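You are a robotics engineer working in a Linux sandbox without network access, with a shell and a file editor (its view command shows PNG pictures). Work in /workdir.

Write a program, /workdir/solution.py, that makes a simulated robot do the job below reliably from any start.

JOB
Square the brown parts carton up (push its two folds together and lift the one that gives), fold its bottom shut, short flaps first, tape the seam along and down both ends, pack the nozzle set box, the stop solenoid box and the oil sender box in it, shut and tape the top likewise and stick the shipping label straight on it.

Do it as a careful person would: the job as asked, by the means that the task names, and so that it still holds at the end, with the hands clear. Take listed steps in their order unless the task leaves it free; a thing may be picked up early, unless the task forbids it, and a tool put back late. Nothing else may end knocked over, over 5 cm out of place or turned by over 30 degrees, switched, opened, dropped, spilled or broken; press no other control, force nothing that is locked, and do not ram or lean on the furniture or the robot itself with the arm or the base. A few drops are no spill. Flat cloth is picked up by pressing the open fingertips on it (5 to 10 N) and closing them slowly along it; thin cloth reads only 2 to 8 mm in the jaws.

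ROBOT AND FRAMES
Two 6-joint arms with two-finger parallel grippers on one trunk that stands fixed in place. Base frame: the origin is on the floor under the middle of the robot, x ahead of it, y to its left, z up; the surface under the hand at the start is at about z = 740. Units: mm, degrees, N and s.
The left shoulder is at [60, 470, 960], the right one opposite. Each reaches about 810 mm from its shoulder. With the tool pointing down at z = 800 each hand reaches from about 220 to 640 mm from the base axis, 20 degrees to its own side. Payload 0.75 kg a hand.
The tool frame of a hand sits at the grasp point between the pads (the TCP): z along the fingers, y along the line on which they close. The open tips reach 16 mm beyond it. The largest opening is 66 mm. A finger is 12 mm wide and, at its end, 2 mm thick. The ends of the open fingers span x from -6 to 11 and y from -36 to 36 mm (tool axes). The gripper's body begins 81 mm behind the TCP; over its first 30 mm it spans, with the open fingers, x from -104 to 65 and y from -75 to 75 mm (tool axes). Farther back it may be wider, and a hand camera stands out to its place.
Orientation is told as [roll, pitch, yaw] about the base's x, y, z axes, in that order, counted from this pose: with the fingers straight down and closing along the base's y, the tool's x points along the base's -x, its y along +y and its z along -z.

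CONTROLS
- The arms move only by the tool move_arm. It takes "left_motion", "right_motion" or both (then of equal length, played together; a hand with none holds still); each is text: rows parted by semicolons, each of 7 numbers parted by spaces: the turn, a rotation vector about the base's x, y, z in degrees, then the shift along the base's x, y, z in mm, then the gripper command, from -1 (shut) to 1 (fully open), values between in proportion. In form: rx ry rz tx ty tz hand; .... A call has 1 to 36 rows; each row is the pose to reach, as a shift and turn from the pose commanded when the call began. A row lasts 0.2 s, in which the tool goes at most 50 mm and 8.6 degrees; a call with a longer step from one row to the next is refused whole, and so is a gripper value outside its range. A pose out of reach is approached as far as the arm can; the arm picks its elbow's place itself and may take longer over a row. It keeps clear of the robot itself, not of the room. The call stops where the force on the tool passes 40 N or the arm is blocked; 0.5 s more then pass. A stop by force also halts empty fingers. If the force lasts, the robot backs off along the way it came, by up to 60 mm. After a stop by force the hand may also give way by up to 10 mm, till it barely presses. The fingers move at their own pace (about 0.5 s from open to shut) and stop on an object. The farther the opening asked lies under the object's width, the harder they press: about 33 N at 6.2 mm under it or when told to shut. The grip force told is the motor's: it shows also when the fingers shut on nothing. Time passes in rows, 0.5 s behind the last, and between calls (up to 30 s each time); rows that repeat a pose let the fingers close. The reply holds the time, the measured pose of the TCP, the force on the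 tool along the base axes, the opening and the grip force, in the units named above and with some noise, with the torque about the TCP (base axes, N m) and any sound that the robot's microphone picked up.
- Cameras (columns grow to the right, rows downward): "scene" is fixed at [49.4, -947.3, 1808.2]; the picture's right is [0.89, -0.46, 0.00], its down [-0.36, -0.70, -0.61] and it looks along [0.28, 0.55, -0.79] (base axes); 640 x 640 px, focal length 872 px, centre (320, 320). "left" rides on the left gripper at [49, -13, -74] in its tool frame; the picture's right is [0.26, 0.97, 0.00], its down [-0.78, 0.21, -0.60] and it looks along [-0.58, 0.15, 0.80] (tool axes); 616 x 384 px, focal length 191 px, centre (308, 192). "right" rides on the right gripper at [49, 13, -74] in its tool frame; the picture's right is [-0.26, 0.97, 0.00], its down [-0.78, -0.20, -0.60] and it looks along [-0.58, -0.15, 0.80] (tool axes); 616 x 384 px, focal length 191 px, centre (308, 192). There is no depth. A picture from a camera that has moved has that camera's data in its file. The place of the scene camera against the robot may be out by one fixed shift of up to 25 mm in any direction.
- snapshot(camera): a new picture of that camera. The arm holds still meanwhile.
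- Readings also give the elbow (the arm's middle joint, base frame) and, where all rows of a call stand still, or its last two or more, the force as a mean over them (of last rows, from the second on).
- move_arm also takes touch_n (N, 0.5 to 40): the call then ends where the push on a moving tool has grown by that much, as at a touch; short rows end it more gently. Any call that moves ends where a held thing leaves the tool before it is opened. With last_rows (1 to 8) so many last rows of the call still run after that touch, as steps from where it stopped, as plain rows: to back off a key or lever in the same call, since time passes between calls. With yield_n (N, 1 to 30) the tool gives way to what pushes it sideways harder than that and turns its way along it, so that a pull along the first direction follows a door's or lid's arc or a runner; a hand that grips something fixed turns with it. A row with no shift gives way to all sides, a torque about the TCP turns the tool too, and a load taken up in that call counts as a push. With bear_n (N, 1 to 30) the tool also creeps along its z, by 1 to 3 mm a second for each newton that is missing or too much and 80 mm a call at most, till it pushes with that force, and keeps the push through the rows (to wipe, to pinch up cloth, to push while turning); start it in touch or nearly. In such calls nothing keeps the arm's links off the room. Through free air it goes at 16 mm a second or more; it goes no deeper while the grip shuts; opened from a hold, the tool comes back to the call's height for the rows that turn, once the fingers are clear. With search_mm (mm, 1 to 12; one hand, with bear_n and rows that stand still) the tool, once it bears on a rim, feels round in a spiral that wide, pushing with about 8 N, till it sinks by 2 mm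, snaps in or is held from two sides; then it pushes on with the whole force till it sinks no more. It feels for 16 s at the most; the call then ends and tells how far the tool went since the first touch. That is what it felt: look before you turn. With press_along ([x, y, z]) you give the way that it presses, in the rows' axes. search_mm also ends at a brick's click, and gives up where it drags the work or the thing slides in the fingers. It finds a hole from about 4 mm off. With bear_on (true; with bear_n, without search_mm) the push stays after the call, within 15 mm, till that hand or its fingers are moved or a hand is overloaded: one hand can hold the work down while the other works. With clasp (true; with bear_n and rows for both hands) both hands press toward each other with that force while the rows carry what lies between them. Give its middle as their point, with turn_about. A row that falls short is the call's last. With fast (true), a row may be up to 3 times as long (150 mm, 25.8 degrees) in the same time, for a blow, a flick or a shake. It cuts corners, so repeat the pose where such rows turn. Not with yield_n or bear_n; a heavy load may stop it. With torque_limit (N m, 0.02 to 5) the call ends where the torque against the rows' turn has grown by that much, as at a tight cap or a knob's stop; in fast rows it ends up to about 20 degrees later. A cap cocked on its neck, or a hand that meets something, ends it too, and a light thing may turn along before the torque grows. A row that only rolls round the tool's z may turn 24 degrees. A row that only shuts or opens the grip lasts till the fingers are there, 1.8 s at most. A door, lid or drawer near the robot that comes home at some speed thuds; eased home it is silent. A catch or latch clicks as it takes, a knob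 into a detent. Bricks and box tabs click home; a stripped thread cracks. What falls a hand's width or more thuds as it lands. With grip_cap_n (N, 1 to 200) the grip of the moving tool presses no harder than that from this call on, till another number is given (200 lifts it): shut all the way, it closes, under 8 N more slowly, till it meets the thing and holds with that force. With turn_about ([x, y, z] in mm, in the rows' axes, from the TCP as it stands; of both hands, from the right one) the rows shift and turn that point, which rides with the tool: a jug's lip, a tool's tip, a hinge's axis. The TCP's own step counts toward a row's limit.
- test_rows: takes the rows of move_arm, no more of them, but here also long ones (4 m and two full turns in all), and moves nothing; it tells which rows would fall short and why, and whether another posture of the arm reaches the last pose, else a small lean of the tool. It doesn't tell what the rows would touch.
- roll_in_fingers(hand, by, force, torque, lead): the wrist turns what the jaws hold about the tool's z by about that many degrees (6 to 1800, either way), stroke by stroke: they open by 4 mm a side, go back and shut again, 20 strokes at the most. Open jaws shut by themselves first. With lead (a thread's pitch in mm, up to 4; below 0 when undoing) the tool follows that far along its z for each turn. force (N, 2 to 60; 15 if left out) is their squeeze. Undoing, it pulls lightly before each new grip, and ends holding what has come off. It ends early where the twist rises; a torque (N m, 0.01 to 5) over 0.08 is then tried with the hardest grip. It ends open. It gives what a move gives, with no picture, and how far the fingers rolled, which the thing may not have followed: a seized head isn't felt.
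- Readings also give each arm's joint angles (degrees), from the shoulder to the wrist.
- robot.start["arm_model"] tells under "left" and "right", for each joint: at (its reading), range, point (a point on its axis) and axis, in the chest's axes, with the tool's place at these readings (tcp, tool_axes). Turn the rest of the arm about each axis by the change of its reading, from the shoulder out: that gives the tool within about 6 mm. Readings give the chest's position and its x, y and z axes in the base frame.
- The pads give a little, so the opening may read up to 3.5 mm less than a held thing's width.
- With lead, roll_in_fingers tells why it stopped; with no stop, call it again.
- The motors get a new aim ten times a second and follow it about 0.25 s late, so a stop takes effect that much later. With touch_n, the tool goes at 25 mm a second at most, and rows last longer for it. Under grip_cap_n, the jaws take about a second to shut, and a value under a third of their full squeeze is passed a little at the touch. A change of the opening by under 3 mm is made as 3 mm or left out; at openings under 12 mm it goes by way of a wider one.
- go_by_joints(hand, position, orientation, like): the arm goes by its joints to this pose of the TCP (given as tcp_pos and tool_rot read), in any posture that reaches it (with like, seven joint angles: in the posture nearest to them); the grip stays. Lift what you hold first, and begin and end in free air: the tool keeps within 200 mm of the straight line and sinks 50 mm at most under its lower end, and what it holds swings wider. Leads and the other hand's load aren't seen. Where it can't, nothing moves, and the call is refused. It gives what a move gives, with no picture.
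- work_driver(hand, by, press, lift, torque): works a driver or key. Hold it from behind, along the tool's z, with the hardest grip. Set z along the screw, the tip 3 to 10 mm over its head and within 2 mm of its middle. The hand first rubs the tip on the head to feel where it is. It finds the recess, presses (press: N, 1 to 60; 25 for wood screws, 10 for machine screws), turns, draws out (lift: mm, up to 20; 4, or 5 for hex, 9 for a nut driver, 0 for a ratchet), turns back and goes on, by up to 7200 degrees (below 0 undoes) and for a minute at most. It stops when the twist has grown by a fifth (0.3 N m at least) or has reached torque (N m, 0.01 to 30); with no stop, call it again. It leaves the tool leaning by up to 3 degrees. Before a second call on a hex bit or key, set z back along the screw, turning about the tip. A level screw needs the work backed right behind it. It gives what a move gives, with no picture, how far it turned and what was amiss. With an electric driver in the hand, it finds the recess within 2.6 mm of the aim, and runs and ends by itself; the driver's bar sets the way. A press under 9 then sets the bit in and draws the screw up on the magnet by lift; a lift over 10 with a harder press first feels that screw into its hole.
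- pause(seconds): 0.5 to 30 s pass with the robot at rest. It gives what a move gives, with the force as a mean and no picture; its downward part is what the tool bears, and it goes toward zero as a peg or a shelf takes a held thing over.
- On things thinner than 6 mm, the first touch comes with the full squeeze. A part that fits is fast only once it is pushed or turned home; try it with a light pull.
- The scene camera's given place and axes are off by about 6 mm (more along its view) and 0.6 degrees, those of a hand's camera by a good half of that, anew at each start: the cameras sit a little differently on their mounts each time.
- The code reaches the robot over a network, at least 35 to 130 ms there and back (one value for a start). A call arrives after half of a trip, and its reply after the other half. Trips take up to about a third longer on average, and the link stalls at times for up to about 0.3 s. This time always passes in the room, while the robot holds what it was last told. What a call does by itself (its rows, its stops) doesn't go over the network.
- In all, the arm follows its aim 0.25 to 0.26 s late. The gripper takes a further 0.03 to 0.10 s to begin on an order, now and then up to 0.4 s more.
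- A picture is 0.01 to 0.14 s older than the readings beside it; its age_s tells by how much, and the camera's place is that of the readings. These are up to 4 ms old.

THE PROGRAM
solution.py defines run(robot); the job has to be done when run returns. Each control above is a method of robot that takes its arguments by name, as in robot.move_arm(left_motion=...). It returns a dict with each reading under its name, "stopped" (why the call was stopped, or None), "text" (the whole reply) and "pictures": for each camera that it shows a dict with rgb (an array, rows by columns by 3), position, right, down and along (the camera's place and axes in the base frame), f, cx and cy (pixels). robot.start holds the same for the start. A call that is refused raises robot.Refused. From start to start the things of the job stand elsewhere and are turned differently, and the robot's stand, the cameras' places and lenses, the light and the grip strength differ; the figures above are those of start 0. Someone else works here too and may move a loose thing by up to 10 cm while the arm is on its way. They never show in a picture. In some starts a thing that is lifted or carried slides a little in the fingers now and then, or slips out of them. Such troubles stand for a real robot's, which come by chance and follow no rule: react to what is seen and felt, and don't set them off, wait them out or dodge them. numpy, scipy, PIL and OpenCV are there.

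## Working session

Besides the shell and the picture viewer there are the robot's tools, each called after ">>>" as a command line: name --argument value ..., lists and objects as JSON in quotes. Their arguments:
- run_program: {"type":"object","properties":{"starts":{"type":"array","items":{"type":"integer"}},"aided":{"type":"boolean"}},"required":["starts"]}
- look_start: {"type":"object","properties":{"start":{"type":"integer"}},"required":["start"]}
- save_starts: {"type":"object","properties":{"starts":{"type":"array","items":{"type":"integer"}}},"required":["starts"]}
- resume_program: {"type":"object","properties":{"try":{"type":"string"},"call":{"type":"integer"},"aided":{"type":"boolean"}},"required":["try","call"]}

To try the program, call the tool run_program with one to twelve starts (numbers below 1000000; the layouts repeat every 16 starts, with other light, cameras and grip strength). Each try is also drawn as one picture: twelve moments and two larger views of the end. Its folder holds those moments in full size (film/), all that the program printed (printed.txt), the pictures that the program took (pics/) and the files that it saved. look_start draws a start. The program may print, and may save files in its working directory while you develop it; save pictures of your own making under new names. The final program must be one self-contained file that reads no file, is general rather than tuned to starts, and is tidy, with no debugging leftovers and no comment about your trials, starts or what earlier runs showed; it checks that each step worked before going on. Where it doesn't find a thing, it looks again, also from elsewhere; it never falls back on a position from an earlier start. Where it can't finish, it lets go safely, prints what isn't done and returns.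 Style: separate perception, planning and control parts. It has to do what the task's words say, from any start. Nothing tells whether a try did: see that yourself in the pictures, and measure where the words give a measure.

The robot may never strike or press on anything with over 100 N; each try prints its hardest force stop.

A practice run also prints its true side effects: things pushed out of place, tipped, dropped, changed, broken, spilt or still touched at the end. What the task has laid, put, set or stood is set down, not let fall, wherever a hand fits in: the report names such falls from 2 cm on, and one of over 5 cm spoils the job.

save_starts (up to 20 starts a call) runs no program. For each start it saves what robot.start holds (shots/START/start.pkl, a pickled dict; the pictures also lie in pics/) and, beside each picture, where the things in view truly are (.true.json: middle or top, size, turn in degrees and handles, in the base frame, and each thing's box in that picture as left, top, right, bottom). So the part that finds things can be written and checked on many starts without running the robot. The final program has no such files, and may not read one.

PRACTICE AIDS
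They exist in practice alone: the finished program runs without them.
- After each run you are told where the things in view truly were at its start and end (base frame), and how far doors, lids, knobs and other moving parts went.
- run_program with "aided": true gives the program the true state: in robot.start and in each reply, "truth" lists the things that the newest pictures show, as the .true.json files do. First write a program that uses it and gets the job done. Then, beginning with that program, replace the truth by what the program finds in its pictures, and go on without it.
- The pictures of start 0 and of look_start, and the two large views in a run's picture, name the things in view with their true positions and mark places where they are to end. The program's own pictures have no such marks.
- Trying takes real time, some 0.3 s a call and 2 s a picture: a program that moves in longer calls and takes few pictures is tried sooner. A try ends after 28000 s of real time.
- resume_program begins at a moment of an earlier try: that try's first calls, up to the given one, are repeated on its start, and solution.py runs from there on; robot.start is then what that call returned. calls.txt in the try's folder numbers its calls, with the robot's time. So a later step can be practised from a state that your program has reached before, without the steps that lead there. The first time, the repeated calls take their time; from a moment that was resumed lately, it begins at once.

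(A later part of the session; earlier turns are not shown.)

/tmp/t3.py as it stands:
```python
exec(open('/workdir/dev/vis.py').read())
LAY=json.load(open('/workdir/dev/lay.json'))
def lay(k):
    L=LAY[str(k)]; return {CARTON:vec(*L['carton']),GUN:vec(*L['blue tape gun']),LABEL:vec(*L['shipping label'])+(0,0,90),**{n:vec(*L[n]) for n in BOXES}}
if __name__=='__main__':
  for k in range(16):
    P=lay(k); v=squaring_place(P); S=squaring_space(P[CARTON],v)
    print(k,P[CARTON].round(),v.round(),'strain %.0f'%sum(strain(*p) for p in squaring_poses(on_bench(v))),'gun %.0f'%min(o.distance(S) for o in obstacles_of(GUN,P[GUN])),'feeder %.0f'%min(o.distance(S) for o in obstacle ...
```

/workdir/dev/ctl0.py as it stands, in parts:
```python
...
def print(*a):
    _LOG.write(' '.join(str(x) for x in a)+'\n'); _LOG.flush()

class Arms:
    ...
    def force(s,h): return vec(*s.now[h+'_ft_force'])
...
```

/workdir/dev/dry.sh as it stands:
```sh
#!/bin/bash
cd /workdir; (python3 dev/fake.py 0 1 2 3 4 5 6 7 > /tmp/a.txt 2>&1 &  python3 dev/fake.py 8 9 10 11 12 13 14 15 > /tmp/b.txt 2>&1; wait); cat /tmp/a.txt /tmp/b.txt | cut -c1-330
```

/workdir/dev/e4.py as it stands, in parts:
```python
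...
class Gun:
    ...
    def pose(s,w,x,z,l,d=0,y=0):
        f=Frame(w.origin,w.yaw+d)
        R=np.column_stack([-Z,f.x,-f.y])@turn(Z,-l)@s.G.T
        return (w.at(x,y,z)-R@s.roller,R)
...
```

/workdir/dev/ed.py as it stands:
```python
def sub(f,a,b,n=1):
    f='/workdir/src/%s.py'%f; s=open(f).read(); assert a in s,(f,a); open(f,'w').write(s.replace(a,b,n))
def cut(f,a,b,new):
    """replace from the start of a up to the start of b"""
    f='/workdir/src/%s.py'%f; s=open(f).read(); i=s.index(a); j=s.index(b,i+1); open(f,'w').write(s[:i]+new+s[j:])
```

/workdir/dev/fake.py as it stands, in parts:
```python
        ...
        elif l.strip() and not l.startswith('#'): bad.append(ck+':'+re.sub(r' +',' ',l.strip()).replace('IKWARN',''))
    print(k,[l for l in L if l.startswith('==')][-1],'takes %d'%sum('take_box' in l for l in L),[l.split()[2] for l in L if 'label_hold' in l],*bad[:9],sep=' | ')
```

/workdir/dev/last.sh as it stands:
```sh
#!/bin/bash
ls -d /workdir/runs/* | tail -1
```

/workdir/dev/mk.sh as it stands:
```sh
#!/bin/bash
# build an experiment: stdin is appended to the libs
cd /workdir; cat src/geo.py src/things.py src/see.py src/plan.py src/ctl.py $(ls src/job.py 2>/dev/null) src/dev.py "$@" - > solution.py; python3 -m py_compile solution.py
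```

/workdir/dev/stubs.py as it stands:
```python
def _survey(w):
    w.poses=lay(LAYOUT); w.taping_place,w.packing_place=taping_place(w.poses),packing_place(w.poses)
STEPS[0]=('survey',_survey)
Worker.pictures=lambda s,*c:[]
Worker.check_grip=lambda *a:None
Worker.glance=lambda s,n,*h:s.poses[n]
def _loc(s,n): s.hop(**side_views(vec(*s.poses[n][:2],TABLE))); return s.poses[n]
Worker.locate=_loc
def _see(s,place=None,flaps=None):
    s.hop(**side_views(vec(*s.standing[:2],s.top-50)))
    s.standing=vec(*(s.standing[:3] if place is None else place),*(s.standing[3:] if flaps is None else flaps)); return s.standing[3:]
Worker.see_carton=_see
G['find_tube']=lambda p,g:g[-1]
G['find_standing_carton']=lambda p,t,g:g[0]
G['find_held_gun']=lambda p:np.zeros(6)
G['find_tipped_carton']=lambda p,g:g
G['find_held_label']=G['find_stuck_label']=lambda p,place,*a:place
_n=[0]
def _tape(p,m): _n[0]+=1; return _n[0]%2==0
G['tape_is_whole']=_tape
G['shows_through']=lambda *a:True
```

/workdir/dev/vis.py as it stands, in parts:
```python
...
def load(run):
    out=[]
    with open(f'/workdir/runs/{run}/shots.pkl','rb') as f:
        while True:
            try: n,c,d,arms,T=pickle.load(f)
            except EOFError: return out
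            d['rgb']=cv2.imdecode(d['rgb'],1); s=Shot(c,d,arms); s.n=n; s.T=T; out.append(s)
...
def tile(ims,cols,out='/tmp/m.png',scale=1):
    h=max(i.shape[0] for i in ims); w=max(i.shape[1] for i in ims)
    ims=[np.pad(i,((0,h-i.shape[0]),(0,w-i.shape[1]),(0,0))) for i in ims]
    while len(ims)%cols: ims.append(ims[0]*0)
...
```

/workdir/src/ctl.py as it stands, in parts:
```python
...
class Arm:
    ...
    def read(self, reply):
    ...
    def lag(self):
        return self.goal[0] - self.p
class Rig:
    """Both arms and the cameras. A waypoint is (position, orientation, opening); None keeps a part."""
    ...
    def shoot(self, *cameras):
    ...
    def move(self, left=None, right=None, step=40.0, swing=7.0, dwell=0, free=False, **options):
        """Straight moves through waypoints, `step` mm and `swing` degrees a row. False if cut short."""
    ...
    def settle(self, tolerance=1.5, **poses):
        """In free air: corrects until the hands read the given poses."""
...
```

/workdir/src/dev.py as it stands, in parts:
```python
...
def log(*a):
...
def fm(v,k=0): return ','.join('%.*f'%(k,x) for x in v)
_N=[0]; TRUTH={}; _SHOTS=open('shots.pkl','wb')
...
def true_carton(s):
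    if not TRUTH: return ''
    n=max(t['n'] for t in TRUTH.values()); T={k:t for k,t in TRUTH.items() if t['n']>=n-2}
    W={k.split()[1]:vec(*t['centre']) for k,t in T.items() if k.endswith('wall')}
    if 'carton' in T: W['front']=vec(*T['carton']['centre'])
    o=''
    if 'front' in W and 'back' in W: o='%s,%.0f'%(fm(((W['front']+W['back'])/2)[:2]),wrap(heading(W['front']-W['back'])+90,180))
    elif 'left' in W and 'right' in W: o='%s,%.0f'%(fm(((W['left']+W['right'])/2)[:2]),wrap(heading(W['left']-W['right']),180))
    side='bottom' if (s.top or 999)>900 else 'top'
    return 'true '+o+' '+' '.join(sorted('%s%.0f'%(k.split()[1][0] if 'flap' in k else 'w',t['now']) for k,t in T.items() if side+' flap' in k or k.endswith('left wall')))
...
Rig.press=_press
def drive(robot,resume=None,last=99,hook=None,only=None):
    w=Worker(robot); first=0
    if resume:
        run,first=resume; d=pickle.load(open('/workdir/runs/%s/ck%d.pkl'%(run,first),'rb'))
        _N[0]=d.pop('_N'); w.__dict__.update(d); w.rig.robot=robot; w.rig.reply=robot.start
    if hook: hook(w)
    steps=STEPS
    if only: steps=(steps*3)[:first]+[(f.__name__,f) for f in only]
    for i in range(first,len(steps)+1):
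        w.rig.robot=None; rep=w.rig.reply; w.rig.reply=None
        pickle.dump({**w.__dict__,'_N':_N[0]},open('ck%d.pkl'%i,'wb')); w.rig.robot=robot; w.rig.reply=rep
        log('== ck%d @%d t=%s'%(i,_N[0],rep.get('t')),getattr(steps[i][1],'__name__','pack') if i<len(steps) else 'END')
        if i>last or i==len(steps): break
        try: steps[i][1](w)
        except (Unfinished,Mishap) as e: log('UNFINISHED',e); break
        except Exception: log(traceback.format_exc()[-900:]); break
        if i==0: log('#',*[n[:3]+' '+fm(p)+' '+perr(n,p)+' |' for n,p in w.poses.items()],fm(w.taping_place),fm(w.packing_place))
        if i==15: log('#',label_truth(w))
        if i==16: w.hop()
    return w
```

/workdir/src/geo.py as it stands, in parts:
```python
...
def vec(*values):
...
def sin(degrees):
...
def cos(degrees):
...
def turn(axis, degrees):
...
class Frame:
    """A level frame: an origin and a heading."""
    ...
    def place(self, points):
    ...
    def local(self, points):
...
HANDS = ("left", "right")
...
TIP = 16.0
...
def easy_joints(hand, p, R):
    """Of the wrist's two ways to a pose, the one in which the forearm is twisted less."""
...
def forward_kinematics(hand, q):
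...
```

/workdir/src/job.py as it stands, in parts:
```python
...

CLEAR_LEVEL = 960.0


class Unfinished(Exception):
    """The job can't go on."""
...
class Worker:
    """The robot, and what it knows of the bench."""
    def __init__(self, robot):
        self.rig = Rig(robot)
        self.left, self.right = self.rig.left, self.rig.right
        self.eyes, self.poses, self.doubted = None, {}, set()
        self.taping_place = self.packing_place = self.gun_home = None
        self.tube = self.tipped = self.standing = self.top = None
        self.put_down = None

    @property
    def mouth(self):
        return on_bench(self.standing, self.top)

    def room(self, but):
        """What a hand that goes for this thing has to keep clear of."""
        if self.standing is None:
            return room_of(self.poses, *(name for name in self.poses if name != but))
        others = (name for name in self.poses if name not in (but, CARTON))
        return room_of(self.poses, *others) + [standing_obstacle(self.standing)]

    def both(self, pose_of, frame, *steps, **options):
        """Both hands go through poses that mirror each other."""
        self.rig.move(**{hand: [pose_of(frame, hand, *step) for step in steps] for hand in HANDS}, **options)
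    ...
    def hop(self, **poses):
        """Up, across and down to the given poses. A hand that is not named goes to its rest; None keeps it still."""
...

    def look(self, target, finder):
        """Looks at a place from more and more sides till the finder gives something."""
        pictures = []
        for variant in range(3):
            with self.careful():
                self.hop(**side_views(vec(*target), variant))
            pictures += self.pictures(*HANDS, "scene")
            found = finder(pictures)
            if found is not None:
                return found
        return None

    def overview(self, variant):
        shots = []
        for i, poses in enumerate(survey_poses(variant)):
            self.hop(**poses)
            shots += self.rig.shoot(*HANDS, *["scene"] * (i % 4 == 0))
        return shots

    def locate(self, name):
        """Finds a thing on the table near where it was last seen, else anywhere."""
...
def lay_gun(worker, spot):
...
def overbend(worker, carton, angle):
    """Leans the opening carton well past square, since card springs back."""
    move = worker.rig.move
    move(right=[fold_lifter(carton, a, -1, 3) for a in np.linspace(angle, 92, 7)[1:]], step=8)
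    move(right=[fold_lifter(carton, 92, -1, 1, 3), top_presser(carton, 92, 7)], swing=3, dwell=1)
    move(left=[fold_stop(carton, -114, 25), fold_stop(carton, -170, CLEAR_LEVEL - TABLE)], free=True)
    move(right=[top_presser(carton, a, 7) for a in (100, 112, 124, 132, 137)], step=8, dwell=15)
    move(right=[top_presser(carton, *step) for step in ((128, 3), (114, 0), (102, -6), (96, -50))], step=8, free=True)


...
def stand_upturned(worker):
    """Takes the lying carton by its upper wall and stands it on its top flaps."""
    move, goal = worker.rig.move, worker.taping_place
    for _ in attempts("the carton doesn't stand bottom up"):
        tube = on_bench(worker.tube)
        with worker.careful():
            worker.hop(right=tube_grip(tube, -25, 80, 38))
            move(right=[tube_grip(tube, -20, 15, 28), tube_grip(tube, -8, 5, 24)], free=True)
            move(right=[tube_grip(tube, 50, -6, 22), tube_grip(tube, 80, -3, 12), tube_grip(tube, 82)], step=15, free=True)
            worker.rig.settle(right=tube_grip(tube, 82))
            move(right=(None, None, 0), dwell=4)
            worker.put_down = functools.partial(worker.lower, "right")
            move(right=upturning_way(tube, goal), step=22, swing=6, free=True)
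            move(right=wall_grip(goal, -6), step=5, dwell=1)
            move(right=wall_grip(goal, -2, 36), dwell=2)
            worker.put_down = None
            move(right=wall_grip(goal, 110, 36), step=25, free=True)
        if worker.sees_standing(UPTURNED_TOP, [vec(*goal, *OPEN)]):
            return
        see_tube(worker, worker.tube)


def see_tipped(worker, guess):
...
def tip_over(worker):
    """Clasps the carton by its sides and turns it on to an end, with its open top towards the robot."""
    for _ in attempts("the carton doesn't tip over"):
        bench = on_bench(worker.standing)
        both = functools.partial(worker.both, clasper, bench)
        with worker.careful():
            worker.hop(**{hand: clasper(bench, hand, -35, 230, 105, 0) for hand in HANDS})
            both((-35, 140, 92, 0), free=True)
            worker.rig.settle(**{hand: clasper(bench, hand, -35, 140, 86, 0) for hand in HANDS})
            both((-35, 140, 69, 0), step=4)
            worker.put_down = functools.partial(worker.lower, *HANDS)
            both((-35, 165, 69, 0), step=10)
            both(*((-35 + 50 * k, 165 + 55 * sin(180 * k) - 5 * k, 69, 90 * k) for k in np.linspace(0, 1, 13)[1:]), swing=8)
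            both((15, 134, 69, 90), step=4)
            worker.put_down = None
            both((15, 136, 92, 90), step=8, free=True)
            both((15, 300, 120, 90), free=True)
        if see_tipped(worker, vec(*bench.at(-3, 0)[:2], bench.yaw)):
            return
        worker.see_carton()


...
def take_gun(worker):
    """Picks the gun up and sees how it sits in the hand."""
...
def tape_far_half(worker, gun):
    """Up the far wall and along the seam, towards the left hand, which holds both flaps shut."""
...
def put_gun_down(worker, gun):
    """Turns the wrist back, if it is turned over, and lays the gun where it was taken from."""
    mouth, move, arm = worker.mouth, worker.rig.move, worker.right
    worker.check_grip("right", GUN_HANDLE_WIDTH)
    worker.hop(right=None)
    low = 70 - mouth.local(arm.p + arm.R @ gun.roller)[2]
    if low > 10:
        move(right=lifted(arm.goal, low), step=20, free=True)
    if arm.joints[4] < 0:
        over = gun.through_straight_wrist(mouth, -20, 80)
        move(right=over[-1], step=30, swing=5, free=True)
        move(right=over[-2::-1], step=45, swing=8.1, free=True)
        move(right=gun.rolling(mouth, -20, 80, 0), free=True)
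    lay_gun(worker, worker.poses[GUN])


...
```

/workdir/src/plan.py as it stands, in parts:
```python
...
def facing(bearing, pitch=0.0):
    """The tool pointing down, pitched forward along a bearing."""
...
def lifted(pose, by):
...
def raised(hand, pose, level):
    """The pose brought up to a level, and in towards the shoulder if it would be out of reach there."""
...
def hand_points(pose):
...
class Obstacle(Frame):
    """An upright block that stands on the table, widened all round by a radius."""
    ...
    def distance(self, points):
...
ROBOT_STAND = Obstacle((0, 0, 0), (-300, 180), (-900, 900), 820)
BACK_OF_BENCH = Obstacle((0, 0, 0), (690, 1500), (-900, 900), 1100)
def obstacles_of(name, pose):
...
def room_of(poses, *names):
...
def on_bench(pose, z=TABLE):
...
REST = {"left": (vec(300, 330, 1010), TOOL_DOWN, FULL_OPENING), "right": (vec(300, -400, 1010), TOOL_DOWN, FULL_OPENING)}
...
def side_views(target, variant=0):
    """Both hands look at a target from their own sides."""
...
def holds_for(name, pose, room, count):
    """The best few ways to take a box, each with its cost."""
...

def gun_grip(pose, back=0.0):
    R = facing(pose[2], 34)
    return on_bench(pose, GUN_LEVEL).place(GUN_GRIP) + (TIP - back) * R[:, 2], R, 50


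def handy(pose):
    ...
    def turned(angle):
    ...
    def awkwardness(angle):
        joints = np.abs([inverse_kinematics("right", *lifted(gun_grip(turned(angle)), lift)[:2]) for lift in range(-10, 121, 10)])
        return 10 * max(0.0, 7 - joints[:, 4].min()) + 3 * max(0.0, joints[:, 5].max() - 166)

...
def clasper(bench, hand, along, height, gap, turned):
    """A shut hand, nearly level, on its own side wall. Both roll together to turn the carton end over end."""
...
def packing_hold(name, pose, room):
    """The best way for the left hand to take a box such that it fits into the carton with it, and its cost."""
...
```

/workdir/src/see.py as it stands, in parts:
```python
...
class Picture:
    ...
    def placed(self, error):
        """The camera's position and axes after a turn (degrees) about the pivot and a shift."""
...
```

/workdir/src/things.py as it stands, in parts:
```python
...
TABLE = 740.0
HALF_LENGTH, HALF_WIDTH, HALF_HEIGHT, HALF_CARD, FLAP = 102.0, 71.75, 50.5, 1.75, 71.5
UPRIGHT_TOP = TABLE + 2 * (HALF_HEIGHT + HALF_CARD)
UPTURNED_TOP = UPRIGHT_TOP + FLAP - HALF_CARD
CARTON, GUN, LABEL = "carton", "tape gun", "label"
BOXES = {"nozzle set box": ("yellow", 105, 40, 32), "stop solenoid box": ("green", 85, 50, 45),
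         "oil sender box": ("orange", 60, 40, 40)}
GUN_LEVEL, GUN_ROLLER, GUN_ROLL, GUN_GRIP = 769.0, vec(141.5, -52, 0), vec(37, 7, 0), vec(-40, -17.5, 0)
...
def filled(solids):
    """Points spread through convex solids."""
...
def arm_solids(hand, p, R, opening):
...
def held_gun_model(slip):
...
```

View /tmp/m.png

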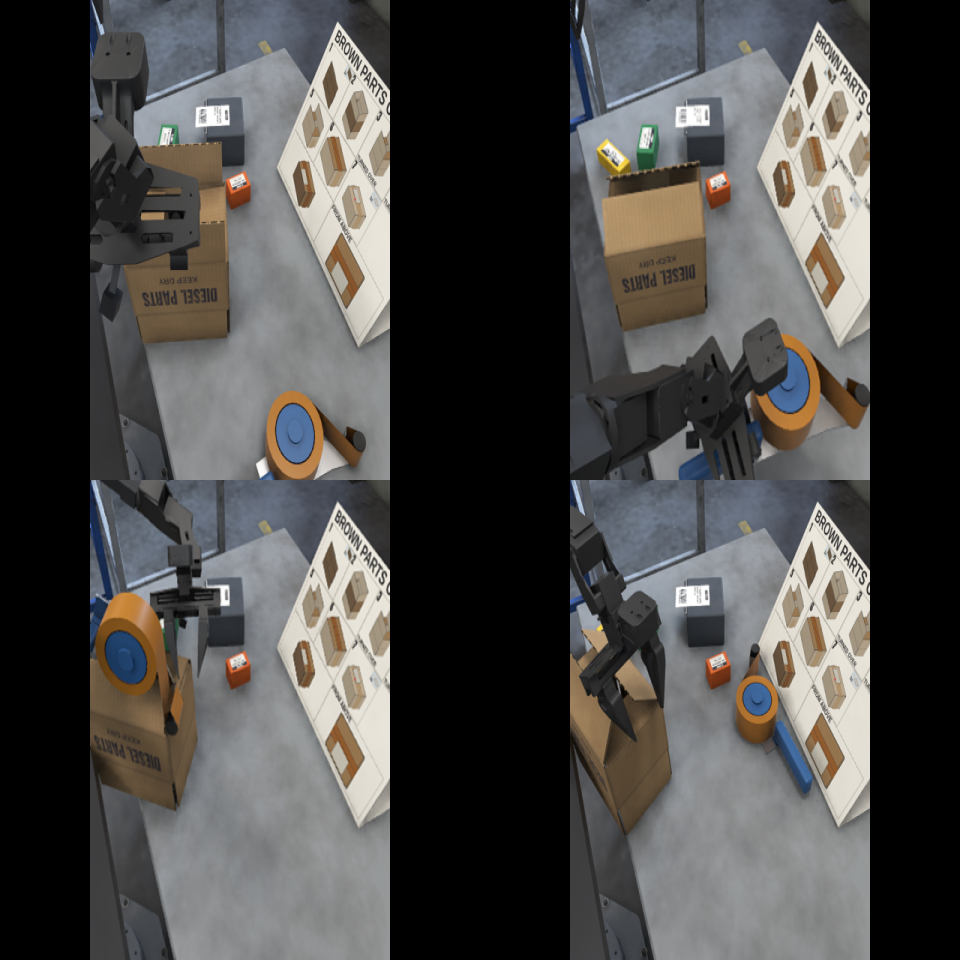

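```bash
cd /workdir; python3 - <<'EOF'
exec(open('/workdir/dev/ed.py').read())
sub('plan','''def gun_grip(pose, back=0.0):
    R = facing(pose[2], 34)
    return on_bench(pose, GUN_LEVEL).place(GUN_GRIP) + (TIP - back) * R[:, 2], R, 50''','''def gun_grip(pose, back=0.0, lift=0.0, opening=50.0):
    R = facing(pose[2], 34)
    return on_bench(pose, GUN_LEVEL + lift).place(GUN_GRIP) + (TIP - back) * R[:, 2], R, opening''')
sub('plan','*lifted(gun_grip(turned(angle)), lift)[:2])','*gun_grip(turned(angle), lift=lift)[:2])')
for h in ('130','40','-4'): sub('job','lifted(gun_grip(pose), %s)'%h,'gun_grip(pose, lift=%s, opening=0)'%h)
sub('dev','def drive(','''class Stop(Exception): pass
def trace(w,cams=('scene',),info=None,n=999):
    """snapshot and log after every call, in the mouth's frame"""
    send=Rig.send; left=[n]
    def g(s,rows,options):
        try: return send(s,rows,options)
        finally:
            m=w.mouth if w.standing is not None else Frame((0,0,0),0); k=_N[0]; s.shoot(*cams)
            fn=[f for f in traceback.extract_stack() if f.name not in ('move','follow','send','g','_send','_press','press','travel','settle','both','roll','hop','rise')][-1]
            log('#%d'%k,fn.name[:8],*['%s p%s e%s F%s w%.0f'%(h[0],fm(m.local(a.p)),fm(-a.lag()@m.R),fm(a.force@m.R),a.width) for h,a in s.arms.items() if h in rows],info(w) if info else true_carton(w))
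            left[0]-=1
            if left[0]<=0: Rig.send=send; raise Unfinished('trace over')
    Rig.send=g
def gun_truth(w):
    g=TRUTH.get('blue tape gun'); m=w.mouth
    if not g or 'handles' not in g or g['n']<_N[0]-1: return ''
    c=m.local(vec(*g['centre'])); d=m.local(vec(*g['handles'][0]))-c
    lean=math.degrees(math.atan2(d[0],d[2]))+10.66; side=math.degrees(math.asin(d[1]/94.6))
    G=turn(X,-side)@np.column_stack([-Z,X,-Y])@turn(Z,-lean); return 'roller %s l%.0f s%.0f'%(fm(c+G@GUN_ROLLER),lean,side)
def drive(''')
EOF
dev/mk.sh <<'EOF'
def far(w):
    w.locate(GUN); gun=take_gun(w); trace(w,info=lambda w:gun_truth(w)+' '+true_carton(w)); tape_far_half(w,gun)
def run(robot): drive(robot,resume=('100_start3',5),only=[far])
EOF
```

```text
(no output)
```

>>> resume_program --try "100_start3" --call 91 --aided true

```text
start 3: the program crashed; ended at 209 s after 45 calls; force stops 0; side effects: pk carton back is still touched; pk carton right bottom is still touched; pk gun is still touched; pk carton back bottom is still touched; pk carton front bottom is still touched; picture: runs/101_start3/film.png
truly, at the start (base frame, mm): brown parts carton middle [437.0, -37.0, 742.0], turned -67.0 degrees; nozzle set box middle [332.0, 293.0, 756.0], turned 116.0 degrees; brown parts carton inside top [396.0, -55.0, 813.0], turned -67.0 degrees; stop solenoid box middle [436.0, 280.0, 762.0], turned -118.0 degrees; oil sender box middle [577.0, 84.0, 760.0], turned 177.0 degrees; shipping label middle [570.0, 246.0, 815.0], turned -113.0 degrees; brown parts carton left bottom flap middle [349.0, -43.0, 748.0], turned to 0.0 degrees (shut 90.0, open 0.0); brown parts carton front bottom flap middle [357.0, -72.0, 742.0], turned to 0.0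 degrees (shut 90.0, open 0.0); brown parts carton left wall middle [425.0, -10.0, 748.0], turned to 2.0 degrees (shut 90.0, open 0.0); brown parts carton back bottom flap middle [413.0, -200.0, 751.0], turned to 0.0 degrees (shut 90.0, open 0.0); brown parts carton back wall middle [492.0, -166.0, 751.0], turned to 178.0 degrees (shut 90.0, open 0.0); brown parts carton right bottom flap middle [429.0, -226.0, 744.0], turned to -0.0 degrees (shut 90.0, open 0.0); brown parts carton left top flap middle [500.0, 23.0, 748.0], turned to 0.0 degrees (shut 90.0, open 0.0); brown parts carton right wall middle [504.0, -194.0, 744.0], turned to 2.0 degrees (shut 90.0, open 0.0); brown parts carton front top flap middle [516.0, -3.0, 742.0], turned to 0.0 degrees (shut 90.0, open 0.0); brown parts carton back top flap middle [571.0, -131.0, 751.0], turned to 0.0 degrees (shut 90.0, open 0.0)
truly, at the end (base frame, mm): brown parts carton middle [392.0, 41.0, 862.0], turned 159.0 degrees; nozzle set box middle [332.0, 293.0, 756.0], turned 116.0 degrees; brown parts carton inside top [366.0, -26.0, 906.0], turned 159.0 degrees; stop solenoid box middle [436.0, 280.0, 762.0], turned -118.0 degrees; oil sender box middle [577.0, 84.0, 760.0], turned 177.0 degrees; shipping label middle [570.0, 246.0, 815.0], turned -113.0 degrees; brown parts carton right bottom flap middle [299.0, -1.0, 894.0], turned to 113.4 degrees (shut 90.0, open 0.0); brown parts carton back bottom flap middle [347.0, -62.0, 930.0], turned to 59.0 degrees (shut 90.0, open 0.0); brown parts carton back wall middle [336.0, -91.0, 861.0], turned to 92.2 degrees (shut 90.0, open 0.0); blue tape gun middle [452.0, -108.0, 1070.0], turned -19.0 degrees; brown parts carton right wall middle [268.0, 11.0, 861.0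], turned to 87.8 degrees (shut 90.0, open 0.0); brown parts carton front bottom flap middle [382.0, 16.0, 936.0], turned to 48.6 degrees (shut 90.0, open 0.0); brown parts carton left bottom flap middle [426.0, -47.0, 906.0], turned to 94.2 degrees (shut 90.0, open 0.0); brown parts carton back top flap middle [337.0, -89.0, 775.0], turned to 3.9 degrees (shut 90.0, open 0.0); brown parts carton right top flap middle [269.0, 12.0, 779.0], turned to -0.0 degrees (shut 90.0, open 0.0); brown parts carton left wall middle [459.0, -61.0, 861.0], turned to 87.8 degrees (shut 90.0, open 0.0)
truly, parts that move: brown parts carton left bottom flap turns from 90 (shut) to 0 (open) degrees: 0 at the start, 0 to 172 on the way, 94.2 at the end; brown parts carton front bottom flap turns from 90 (shut) to 0 (open) degrees: 0 at the start, 0 to 90.5 on the way, 48.6 at the end; brown parts carton left wall turns from 90 (shut) to 0 (open) degrees: 2 at the start, 2 to 135 on the way, 87.8 at the end; brown parts carton back bottom flap turns from 90 (shut) to 0 (open) degrees: 0 at the start, 0 to 90.5 on the way, 59 at the end; brown parts carton back wall turns from 90 (shut) to 0 (open) degrees: 178 at the start, 45 to 178 on the way, 92.2 at the end; brown parts carton right bottom flap turns from 90 (shut) to 0 (open) degrees: -0 at the start, -0 to 172 on the way, 113.4 at the end; brown parts carton left top flap turns from 90 (shut) to 0 (open) degrees: 0 at the start, 0 to 0 on the way, 0 at the end; brown parts carton right wall turns from 90 (shut) to 0 (open) degrees: 2 at the start, 2 to 135 on the way, 87.8 at the end
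Traceback (most recent call last):
  File "solution.py", line 2473, in run
    def run(robot): drive(robot,resume=('100_start3',5),only=[far])
                    ~~~~~^^^^^^^^^^^^^^^^^^^^^^^^^^^^^^^^^^^^^^^^^^
  File "solution.py", line 2461, in drive
    pickle.dump({**w.__dict__,'_N':_N[0]},open('ck%d.pkl'%i,'wb')); w.rig.robot=robot; w.rig.reply=rep
    ~~~~~~~~~~~^^^^^^^^^^^^^^^^^^^^^^^^^^^^^^^^^^^^^^^^^^^^^^^^^^^
_pickle.PicklingError: Can't pickle <function put_gun_down at 0x7f90498142c0>: import of module '<run_path>' failed
```

```bash
cd /workdir; cut -c1-200 $(dev/last.sh)/log.txt; python3 - <<'EOF'
exec(open('/workdir/dev/vis.py').read())
S=load(os.path.basename(os.popen('/workdir/dev/last.sh').read().strip()))
tile([s.data['rgb'][150:550,100:500,::-1] for s in S if s.camera=='scene'][-12:][::2],3)
EOF
```

```text
== ck5 @91 t=151.4 far
#96 locate tape 433,-385,-1 err -6,-2,0
#100 glance tape right 434,-385,-1 err -5,-2,-0
#114 find_held_gun -0,2,8,0,2,-0 
#115 tape_far l p-31,1,88 e-1,1,3 F1,-1,2 w60 roller 93,8,73 l1 s0 true 370,-36,-20 b49 f48 l94 r95 w87
#117 tape_far l p-29,1,47 e1,1,-3 F0,-1,2 w60 roller 93,8,73 l1 s0 true 370,-36,-20 b49 f48 l94 r95 w87
#119 tape_far l p-31,-1,6 e-1,-1,1 F1,-2,2 w60 roller 93,8,73 l1 s0 true 372,-20,-24 b49 f49 l94 r95 w87
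#121 tape_far l p-31,-1,-12 e-1,-1,2 F0,-1,2 w60 roller 92,10,73 l1 s-0 true 372,-20,-24 b49 f49 l94 r104 w87
#123 tape_far l p-31,-3,-19 e-1,-3,7 F-0,-0,5 w60 roller 92,10,73 l1 s-0 true 372,-22,-23 b55 f49 l94 r110 w87
#124 press l lag14 depth26 F5
#125 tape_far r p196,4,121 e3,-2,-8 F8,6,-4 w22 roller 130,-2,-47 l11 s0 true 372,-22,-23 b56 f49 l94 r111 w87
#127 tape_far r p165,2,131 e9,-4,3 F12,7,-3 w22 roller 116,-3,-42 l5 s-0 true 372,-22,-22 b57 f49 l94 r111 w88
#129 tape_far r p158,2,131 e10,-4,3 F13,7,-2 w22 roller 114,-1,-44 l3 s-1 true 372,-22,-22 b57 f49 l94 r112 w88
#131 tape_far r p151,3,132 e10,-3,4 F13,5,-3 w23 roller 114,-0,-44 l1 s-1 true 371,-22,-22 b57 f49 l94 r112 w88
#132 press r lag17 depth32 F13
#133 tape_far r p99,3,187 e41,-3,14 F11,6,2 w24 roller 105,5,6 l-12 s-3 true 371,-22,-22 b58 f49 l94 r113 w88
#135 tape_far r p79,2,187 e21,-5,14 F15,7,1 w25 roller 101,0,5 l-17 s-2 true 364,-25,-23 b59 f49 l94 r113 w88
```

View /tmp/m.png

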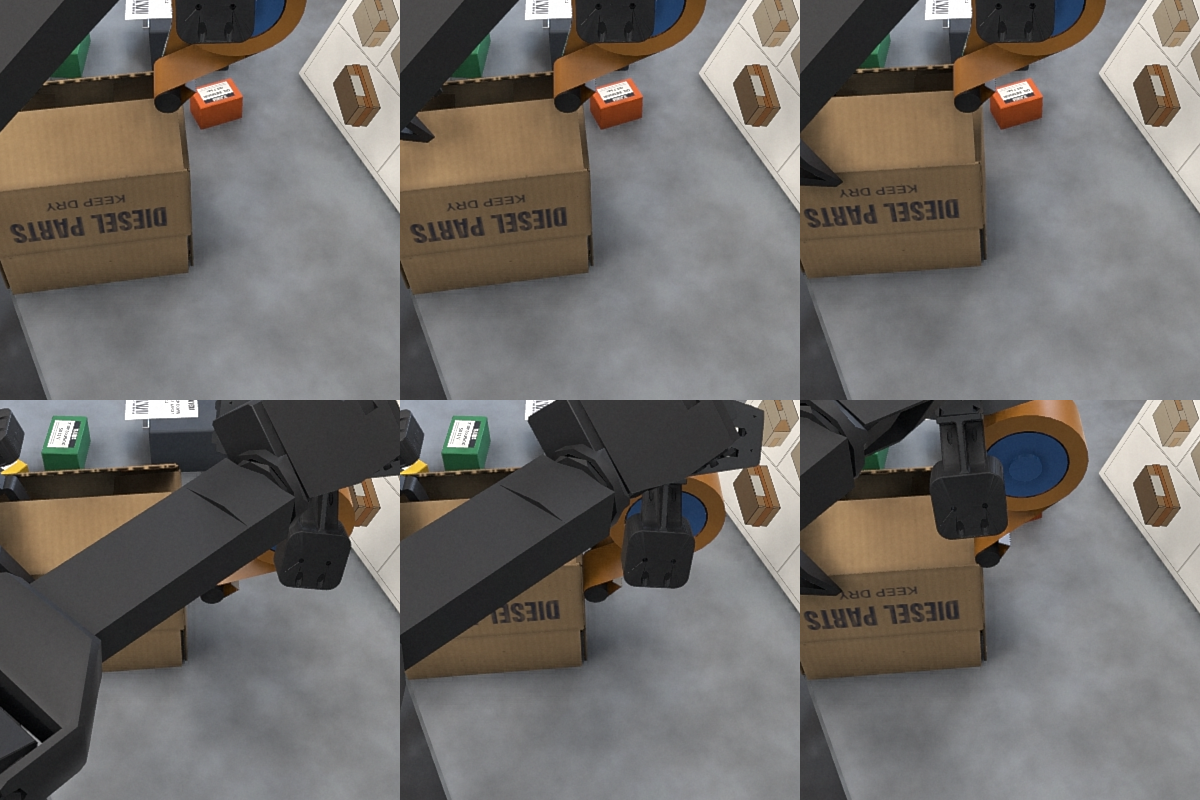

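```bash
cd /workdir; python3 - <<'EOF'
exec(open('/workdir/dev/vis.py').read())
S=load('101_start3')
for s in S[:12]:
    t=s.T.get('carton'); print(s.n,s.camera,t and (t['centre'],t['yaw']))
tile([cv2.resize(s.data['rgb'][:,:,::-1],None,fx=.7,fy=.7,interpolation=cv2.INTER_AREA) for s in S if 99<s.n<115][-4:],2)
EOF
```

```text
94 left ([387.0, 6.0, 861.0], 158.0)
95 right ([387.0, 6.0, 861.0], 158.0)
96 scene ([387.0, 6.0, 861.0], 158.0)
99 right ([395.0, 32.0, 861.0], 163.0)
100 scene ([395.0, 32.0, 861.0], 163.0)
109 left ([395.0, 32.0, 861.0], 163.0)
110 scene ([395.0, 32.0, 861.0], 163.0)
113 left ([395.0, 32.0, 861.0], 163.0)
114 scene ([395.0, 32.0, 861.0], 163.0)
116 scene ([395.0, 32.0, 861.0], 163.0)
118 scene ([395.0, 32.0, 861.0], 163.0)
120 scene ([401.0, 46.0, 861.0], 159.0)
```

View /tmp/m.png

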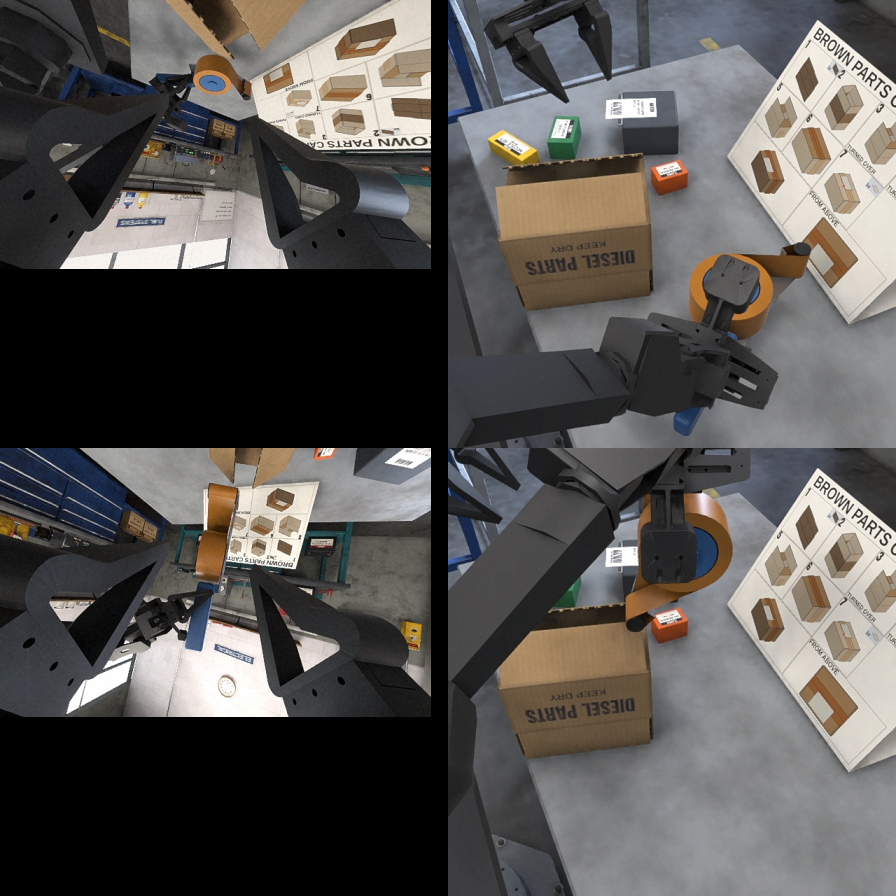

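```bash
cd /workdir; python3 - <<'EOF'
exec(open('/workdir/dev/vis.py').read())
V=side_views(vec(433,-385,TABLE)); C=Obstacle((358,-60,-23),(-104,104),(-74,74),961)
for h in HANDS: print(h,V[h][0])
a,b=easy_joints('left',*V['left'][:2]),easy_joints('left',*REST['left'][:2])
for k in np.linspace(0,1,9):
    p,R=forward_kinematics('left',a+(b-a)*k); print(p, 'clear %.0f'%C.distance(filled(arm_solids('left',p,R,66))),'hand %.0f'%C.distance(hand_points((p,R,66))))
for v in range(3):
  for t in ((433,-385,740),(400,-600,740),(330,290,740),(230,400,740),(577,84,740),(362,-68,864),(362,-68,794)): print(v,t,[side_views(vec(*t),v)[h][0].round().tolist() for h in HANDS])
EOF
```

```text
left [ 329.6 -130.7  958.4]
right [ 354.7 -583.   979.1]
[ 329.6 -130.7  958.4] clear -9 hand -6
[357.9 -75.7 976.1] clear 8 hand 11
[377.  -16.6 991.3] clear 24 hand 27
[ 386.6   45.  1003.5] clear 40 hand 43
[ 386.6  107.2 1012.4] clear 75 hand 79
[ 377.2  168.4 1017.7] clear 121 hand 125
[ 359.   226.9 1019.2] clear 164 hand 168
[ 332.9  281.2 1016.6] clear 204 hand 211
[ 300.  330. 1010.] clear 241 hand 252
0 (433, -385, 740) [[330.0, -131.0, 958.0], [355.0, -583.0, 979.0]]
0 (400, -600, 740) [[257.0, -170.0, 917.0], [322.0, -798.0, 979.0]]
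0 (330, 290, 740) [[252.0, 488.0, 979.0], [252.0, 92.0, 979.0]]
0 (230, 400, 740) [[152.0, 598.0, 979.0], [149.0, 173.0, 969.0]]
0 (577, 84, 740) [[499.0, 282.0, 979.0], [499.0, -114.0, 979.0]]
0 (362, -68, 864) [[284.0, 130.0, 1103.0], [284.0, -266.0, 1103.0]]
0 (362, -68, 794) [[284.0, 130.0, 1033.0], [284.0, -266.0, 1033.0]]
1 (433, -385, 740) [[268.0, -139.0, 948.0], [291.0, -534.0, 979.0]]
1 (400, -600, 740) [[218.0, -159.0, 909.0], [258.0, -749.0, 979.0]]
1 (330, 290, 740) [[188.0, 439.0, 979.0], [188.0, 141.0, 979.0]]
1 (230, 400, 740) [[88.0, 549.0, 979.0], [96.0, 151.0, 948.0]]
1 (577, 84, 740) [[435.0, 233.0, 979.0], [435.0, -65.0, 979.0]]
1 (362, -68, 864) [[220.0, 81.0, 1103.0], [220.0, -217.0, 1103.0]]
1 (362, -68, 794) [[220.0, 81.0, 1033.0], [220.0, -217.0, 1033.0]]
2 (433, -385, 740) [[411.0, -100.0, 953.0], [411.0, -670.0, 953.0]]
2 (400, -600, 740) [[317.0, -187.0, 922.0], [343.0, -822.0, 935.0]]
2 (330, 290, 740) [[308.0, 575.0, 953.0], [308.0, 5.0, 953.0]]
2 (230, 400, 740) [[208.0, 685.0, 953.0], [208.0, 115.0, 953.0]]
2 (577, 84, 740) [[555.0, 369.0, 953.0], [555.0, -201.0, 953.0]]
2 (362, -68, 864) [[340.0, 217.0, 1077.0], [340.0, -353.0, 1077.0]]
2 (362, -68, 794) [[340.0, 217.0, 1007.0], [340.0, -353.0, 1007.0]]
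```

```bash
cd /workdir; python3 - <<'EOF'
exec(open('/workdir/dev/ed.py').read())
sub('job','CLEAR_LEVEL = 960.0\n\n\n','')
sub('job','''    def room(self, but):''','''    @property
    def clear_level(self):
        """The height at which the fingertips pass over everything."""
        return self.top + FLAP + 45

    def room(self, but):''')
sub('job','''        self.tube = self.tipped = self.standing = self.top = None
''','''        self.tube = self.tipped = self.standing = None
        self.top = UPRIGHT_TOP
''')
s=open('/workdir/src/job.py').read()
s=s.replace('-170, CLEAR_LEVEL - TABLE','-170, worker.clear_level - TABLE').replace('CLEAR_LEVEL','self.clear_level')
open('/workdir/src/job.py','w').write(s)
sub('job','''                self.hop(**side_views(vec(*target), variant))''','''                self.view(**side_views(vec(*target), variant))''')
sub('job','''            self.hop(**poses)
            shots''','''            self.view(**poses)
            shots''')
sub('job','''    def look(self, target, finder):''','''    def view(self, **poses):
        self.hop(**{hand: raised(hand, pose, self.clear_level) for hand, pose in poses.items()})

    def look(self, target, finder):''')
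sub('job','''    move, goal = worker.rig.move, worker.taping_place
''','''    move, goal, worker.top = worker.rig.move, worker.taping_place, UPTURNED_TOP
''')
sub('dev',"w.rig.robot=None; rep=w.rig.reply;","w.put_down=None; w.rig.robot=None; rep=w.rig.reply;")
sub('dev',"side='bottom' if (s.top or 999)>900 else 'top'","side='bottom' if s.top>900 or s.standing is None else 'top'")
EOF
cat >> dev/stubs.py <<'EOF'
# collision check of free travel
from scipy.spatial import cKDTree
_W0=Worker.__init__; ST={}
def _init(s,r): _W0(s,r); ST.clear(); ST.update(w=s,free=0,seen=set())
Worker.__init__=_init
def _free(f):
    def g(*a,**k):
        ST['free']+=1
        try: return f(*a,**k)
        finally: ST['free']-=1
    return g
Rig.travel=_free(Rig.travel); Worker.view=_free(Worker.view)
GUNP=filled([s for _,s in held_gun_model(np.zeros(6))])
_fol=Rig.follow
def _follow(s,paths,free,**o):
    w=ST['w']; held=getattr(w.put_down,'func',None); gun=held is not None and 'gun' in held.__name__
    room={'stand':[ROBOT_STAND],'back':[BACK_OF_BENCH]}
    if ST['free']:
        for n,p in w.poses.items():
            if n!=CARTON and not (n==GUN and gun): room[n[:4]]=obstacles_of(n,p)
        if w.tipped is not None and w.top>900: room['tipped']=[Obstacle(w.tipped,(-122,53),(-74,74),948)]
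        elif w.standing is not None:
            f=w.standing[3:]; up=max(0,FLAP*max(cos(a) for a in f)); out=max(0,-FLAP*sin(min(f[2:])))
            room['carton']=[Obstacle(w.standing,(-104,104),(-74-out,74+out),w.top+up)]
        elif w.tube is not None: room['tube']=[Obstacle(w.tube,(-104,104),(-122,122),886)]
    elif LABEL in w.poses: room['feeder']=obstacles_of(LABEL,w.poses[LABEL])[:1]
    n=len(next(iter(paths.values())))
    for i in sorted({*range(0,n,2),n-1}):
        P={}
        for h,a in s.arms.items():
            pose=paths[h][i] if h in paths else (*a.goal,a.opening)
            S=arm_solids(h,*pose); P[h]=np.vstack([hand_points(pose),filled(S[3:4])]+([placed(GUNP,*pose[:2])] if gun and h=='right' else []))
        hits=[(h[0]+'-'+k,min(ob.distance(P[h]) for ob in obs)) for h in paths for k,obs in room.items()]
        hits.append(('arms',cKDTree(P['left']).query(P['right'],distance_upper_bound=30)[0].min()-6))
        for k,d in hits:
            if d<(8 if ST['free'] else 3):
                fn=[f.name for f in traceback.extract_stack() if f.name in G and f.name not in ('g','drive','_press','<module>')][-1]
                key=(k,fn); ST.setdefault('hit',{}); ST['hit'][key]=min(d,ST['hit'].get(key,99))
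    return _fol(s,paths,free,**o)
Rig.follow=_follow
EOF
sed -i "s/\*bad\[:9\],sep/*bad[:6],*['%s %s %d'%(*k,d) for k,d in ST.get('hit',{}).items()],sep/" dev/fake.py
dev/mk.sh <<'EOF'
def run(robot): drive(robot)
EOF
time dev/dry.sh
```

```text
0 | == ck17 @359 t=725 END | takes 5 | ['8,25'] | ck1:#0 left [ 58. 46. 27. 0. 108. 50.] 6 | ck3:#70 left [ 66. 47. 25. 8. 99. -42.] 5 | arms fold_sides_together -2 | arms fold_sides -3 | arms fold_sides_singly -4
1 | == ck17 @369 t=742 END | takes 6 | ['8,15'] | arms fold_sides_together -2 | arms fold_sides -3 | arms fold_sides_singly -4 | r-carton lay_gun 7
2 | == ck17 @347 t=717 END | takes 4 | ['8,8'] | arms fold_sides_together -2 | arms fold_sides -3 | arms fold_sides_singly -4 | r-carton lay_gun 6
3 | == ck17 @333 t=696 END | takes 3 | ['14,15'] | arms fold_sides_together -2 | arms fold_sides -3 | r-carton lay_gun -5 | arms fold_sides_singly -4 | l-back take_label 2
4 | == ck17 @347 t=724 END | takes 4 | ['8,15'] | ck1:#0 left [ 57. 47. 25. 0. 109. 49.] 5 | arms fold_sides_together -2 | arms fold_sides -3 | r-carton lay_gun -3 | arms fold_sides_singly -4
5 | == ck17 @357 t=728 END | takes 5 | ['8,15'] | arms fold_sides_together -2 | arms fold_sides -3 | r-carton lay_gun -5 | arms fold_sides_singly -4
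6 | == ck17 @380 t=770 END | takes 7 | ['8,15'] | arms fold_sides_together -2 | arms fold_sides -3 | r-carton lay_gun 4 | l-feeder tip_over 0 | arms fold_sides_singly -4
7 | == ck17 @404 t=806 END | takes 6 | ['8,15'] | arms fold_sides_together -2 | arms fold_sides -3 | arms fold_sides_singly -4
8 | == ck17 @356 t=723 END | takes 5 | ['8,15'] | arms fold_sides_together -2 | arms fold_sides -3 | arms fold_sides_singly -4
9 | == ck17 @358 t=733 END | takes 5 | ['8,15'] | arms fold_sides_together -2 | arms fold_sides -3 | r-carton lay_gun 0 | arms fold_sides_singly -4
10 | == ck17 @369 t=761 END | takes 6 | ['8,25'] | l-feeder take_box -16 | arms fold_sides_together -2 | arms fold_sides -3 | l-feeder tip_over -14 | arms fold_sides_singly -4
11 | == ck17 @368 t=748 END | takes 6 | ['8,15'] | arms fold_sides_together -2 | arms fold_sides -3 | l-feeder tip_over -13 | arms fold_sides_singly -4 | l-feeder tape_near_half -1
12 | == ck17 @379 t=769 END | takes 7 | ['8,15'] | arms fold_sides_together -2 | arms fold_sides -3 | r-carton lay_gun 6 | l-feeder tip_over -18 | arms fold_sides_singly -4 | l-feeder tape_near_half -10
13 | == ck17 @379 t=776 END | takes 4 | ['8,15'] | arms fold_sides_together -2 | arms fold_sides -3 | arms fold_sides_singly -4
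14 | == ck17 @367 t=764 END | takes 6 | ['8,15'] | ck1:#0 left [ 57. 48. 25. -1. 109. 50.] 4 | arms fold_sides_together -2 | arms fold_sides -3 | l-feeder tip_over -15 | arms fold_sides_singly -4
15 | == ck17 @368 t=750 END | takes 6 | ['8,15'] | ck3:#81 left [ 66. 47. 25. 8. 99. -42.] 5 | arms fold_sides_together -2 | arms fold_sides -3 | arms fold_sides_singly -4
real	1m50.265s
user	3m33.498s
sys	0m0.192s
```

```bash
cd /workdir; python3 - <<'EOF'
exec(open('/workdir/dev/ed.py').read())
sub('job','''    lay_gun(worker, worker.poses[GUN])
''','''    move(right=(arm.goal[0] - 130 * mouth.y, None), free=True)
    lay_gun(worker, worker.poses[GUN])
''')
cut('job','            worker.hop(**{hand: clasper(','        if see_tipped(worker, vec(','''            worker.hop(**{hand: clasper(bench, hand, -58, 230, 105, 0) for hand in HANDS})
            both((-58, 140, 92, 0), free=True)
            worker.rig.settle(**{hand: clasper(bench, hand, -58, 140, 86, 0) for hand in HANDS})
            both((-58, 140, 69, 0), step=4)
            worker.put_down = functools.partial(worker.lower, *HANDS)
            both((-58, 165, 69, 0), step=10)
            both(*((-58 + 73 * k, 165 + 60 * sin(180 * k) + 18 * k, 69, 90 * k) for k in np.linspace(0, 1, 13)[1:]), swing=8)
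            both((15, 157, 69, 90), step=4)
            worker.put_down = None
            both((15, 160, 92, 90), step=8, free=True)
            both((15, 300, 120, 90), free=True)
''')
EOF
dev/mk.sh <<'EOF'
def run(robot): drive(robot)
EOF
cat > /tmp/t5.py <<'EOF'
__name__='x'; exec(open('/tmp/t3.py').read())
for k in range(16):
    P=lay(k); o=[]
    for n in BOXES:
        room=room_of(P,*(m for m in P if m not in (n,CARTON))); H=holds_for(n,P[n],room,1); c,h=min(H)
        o.append('%s %s best %.0f %s pack %.0f'%(n[:3],P[n].round(),c,(h.hand[0],*h[1:4]),packing_hold(n,P[n],room)[1]))
    print(k,*o,sep=' | ')
EOF
(python3 dev/fake.py 3 5 6 10 > /tmp/a.txt & python3 dev/fake.py 11 12 14 > /tmp/b.txt; python3 /tmp/t5.py; wait); cat /tmp/a.txt /tmp/b.txt | sed 's/| arms fold_sides[a-z_]* -[0-9]//g'
```

```text
0 | noz [282.  13. -82.] best 0 ('l', 0, 0, 0) pack 0 | sto [376.   9. -95.] best 0 ('l', 0, 0, 0) pack 0 | oil [370. 155. -25.] best 0 ('l', 0, 0, 0) pack 0
1 | noz [ 361.  281. -170.] best 0 ('l', 0, 0, 0) pack 0 | sto [346. 110. -40.] best 0 ('l', 0, 0, 0) pack 0 | oil [ 544.   86. -159.] best 9 ('l', 180, 30, 0) pack 17
2 | noz [224. 260.  66.] best 6 ('l', 180, 15, 0) pack 6 | sto [ 317.  104. -113.] best 0 ('l', 0, 0, 0) pack 0 | oil [335. 281. -20.] best 0 ('l', 0, 0, 0) pack 0
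3 | noz [332. 293. 116.] best 0 ('l', 0, 0, 0) pack 0 | sto [ 436.  280. -118.] best 0 ('l', 0, 0, 0) pack 0 | oil [577.  84. 177.] best 4 ('l', 0, -30, 0) pack 11
4 | noz [404.  92. 170.] best 0 ('l', 0, 0, 0) pack 0 | sto [458. 175.  10.] best 0 ('l', 0, 0, 0) pack 0 | oil [361. 333. -40.] best 0 ('l', 0, 0, 0) pack 0
5 | noz [ 345.  104. -179.] best 0 ('l', 0, 0, 0) pack 0 | sto [ 615.   76. -102.] best 44 ('l', 0, 30, 18) pack 48 | oil [303. 340.  41.] best 0 ('l', 0, 0, 0) pack 0
6 | noz [276. 141.  88.] best 0 ('l', 0, 0, 0) pack 0 | sto [433.  67. 175.] best 0 ('l', 0, 0, 0) pack 0 | oil [361. 153. -84.] best 0 ('l', 0, 0, 0) pack 0
7 | noz [349. 327. -24.] best 0 ('l', 0, 0, 0) pack 0 | sto [ 309.  153. -165.] best 0 ('l', 0, 0, 0) pack 0 | oil [ 450.  103. -131.] best 0 ('l', 0, 0, 0) pack 0
8 | noz [410.  57.   6.] best 0 ('l', 0, 0, 0) pack 0 | sto [544.  20. -85.] best 18 ('l', 0, 15, 18) pack 18 | oil [ 438.  201. -141.] best 0 ('l', 0, 0, 0) pack 0
9 | noz [322. 168. -15.] best 0 ('l', 0, 0, 0) pack 0 | sto [381. 261. -81.] best 0 ('l', 0, 0, 0) pack 0 | oil [416.  75. -97.] best 0 ('l', 0, 0, 0) pack 0
10 | noz [314. 136. -58.] best 0 ('l', 0, 0, 0) pack 0 | sto [366.   9. 155.] best 0 ('l', 0, 0, 0) pack 0 | oil [564.  -2. 101.] best 31 ('r', 0, 30, -18) pack 49
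11 | noz [367.  68. 111.] best 0 ('l', 180, 0, 0) pack 0 | sto [570. -69. -95.] best 11 ('r', 0, -45, 0) pack 307 | oil [ 401.  187. -180.] best 0 ('l', 0, 0, 0) pack 0
12 | noz [333. 160. 102.] best 0 ('l', 0, 0, 0) pack 0 | sto [ 358.   10. -140.] best 0 ('l', 0, 0, 0) pack 0 | oil [544. -42.  93.] best 11 ('r', 0, 30, -9) pack 165
13 | noz [323. 403. 137.] best 0 ('l', 0, 0, 0) pack 0 | sto [543. 161. -83.] best 0 ('l', 0, 0, 0) pack 0 | oil [401. 122.  15.] best 0 ('l', 0, 0, 0) pack 0
14 | noz [ 360.  -23. -163.] best 0 ('r', 0, 0, 0) pack 0 | sto [532.  26. -20.] best 9 ('l', 180, -30, 0) pack 9 | oil [ 333.  110. -141.] best 0 ('l', 0, 0, 0) pack 0
15 | noz [376.   8. 160.] best 0 ('l', 0, 0, 0) pack 0 | sto [ 298. -121.  -98.] best 0 ('r', 0, 0, 0) pack 6 | oil [360. 147. 133.] best 0 ('l', 180, 0, 0) pack 0
3 | == ck17 @335 t=698 END | takes 3 | ['14,15']    | l-back take_label 2
5 | == ck17 @359 t=731 END | takes 5 | ['8,15'] | ck1:#0 left [ 57. 47. 26. 0. 109. 49.] 5   
6 | == ck17 @382 t=772 END | takes 7 | ['8,15']   
10 | == ck17 @371 t=763 END | takes 6 | ['8,25'] | l-feeder take_box -16   
11 | == ck17 @370 t=750 END | takes 6 | ['8,15']    | l-feeder tape_near_half -1
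12 | == ck17 @381 t=772 END | takes 7 | ['8,15']    | l-feeder tape_near_half -10
14 | == ck17 @369 t=767 END | takes 6 | ['8,15'] | ck1:#0 left [ 57. 48. 25. -1. 109. 50.] 4   
```

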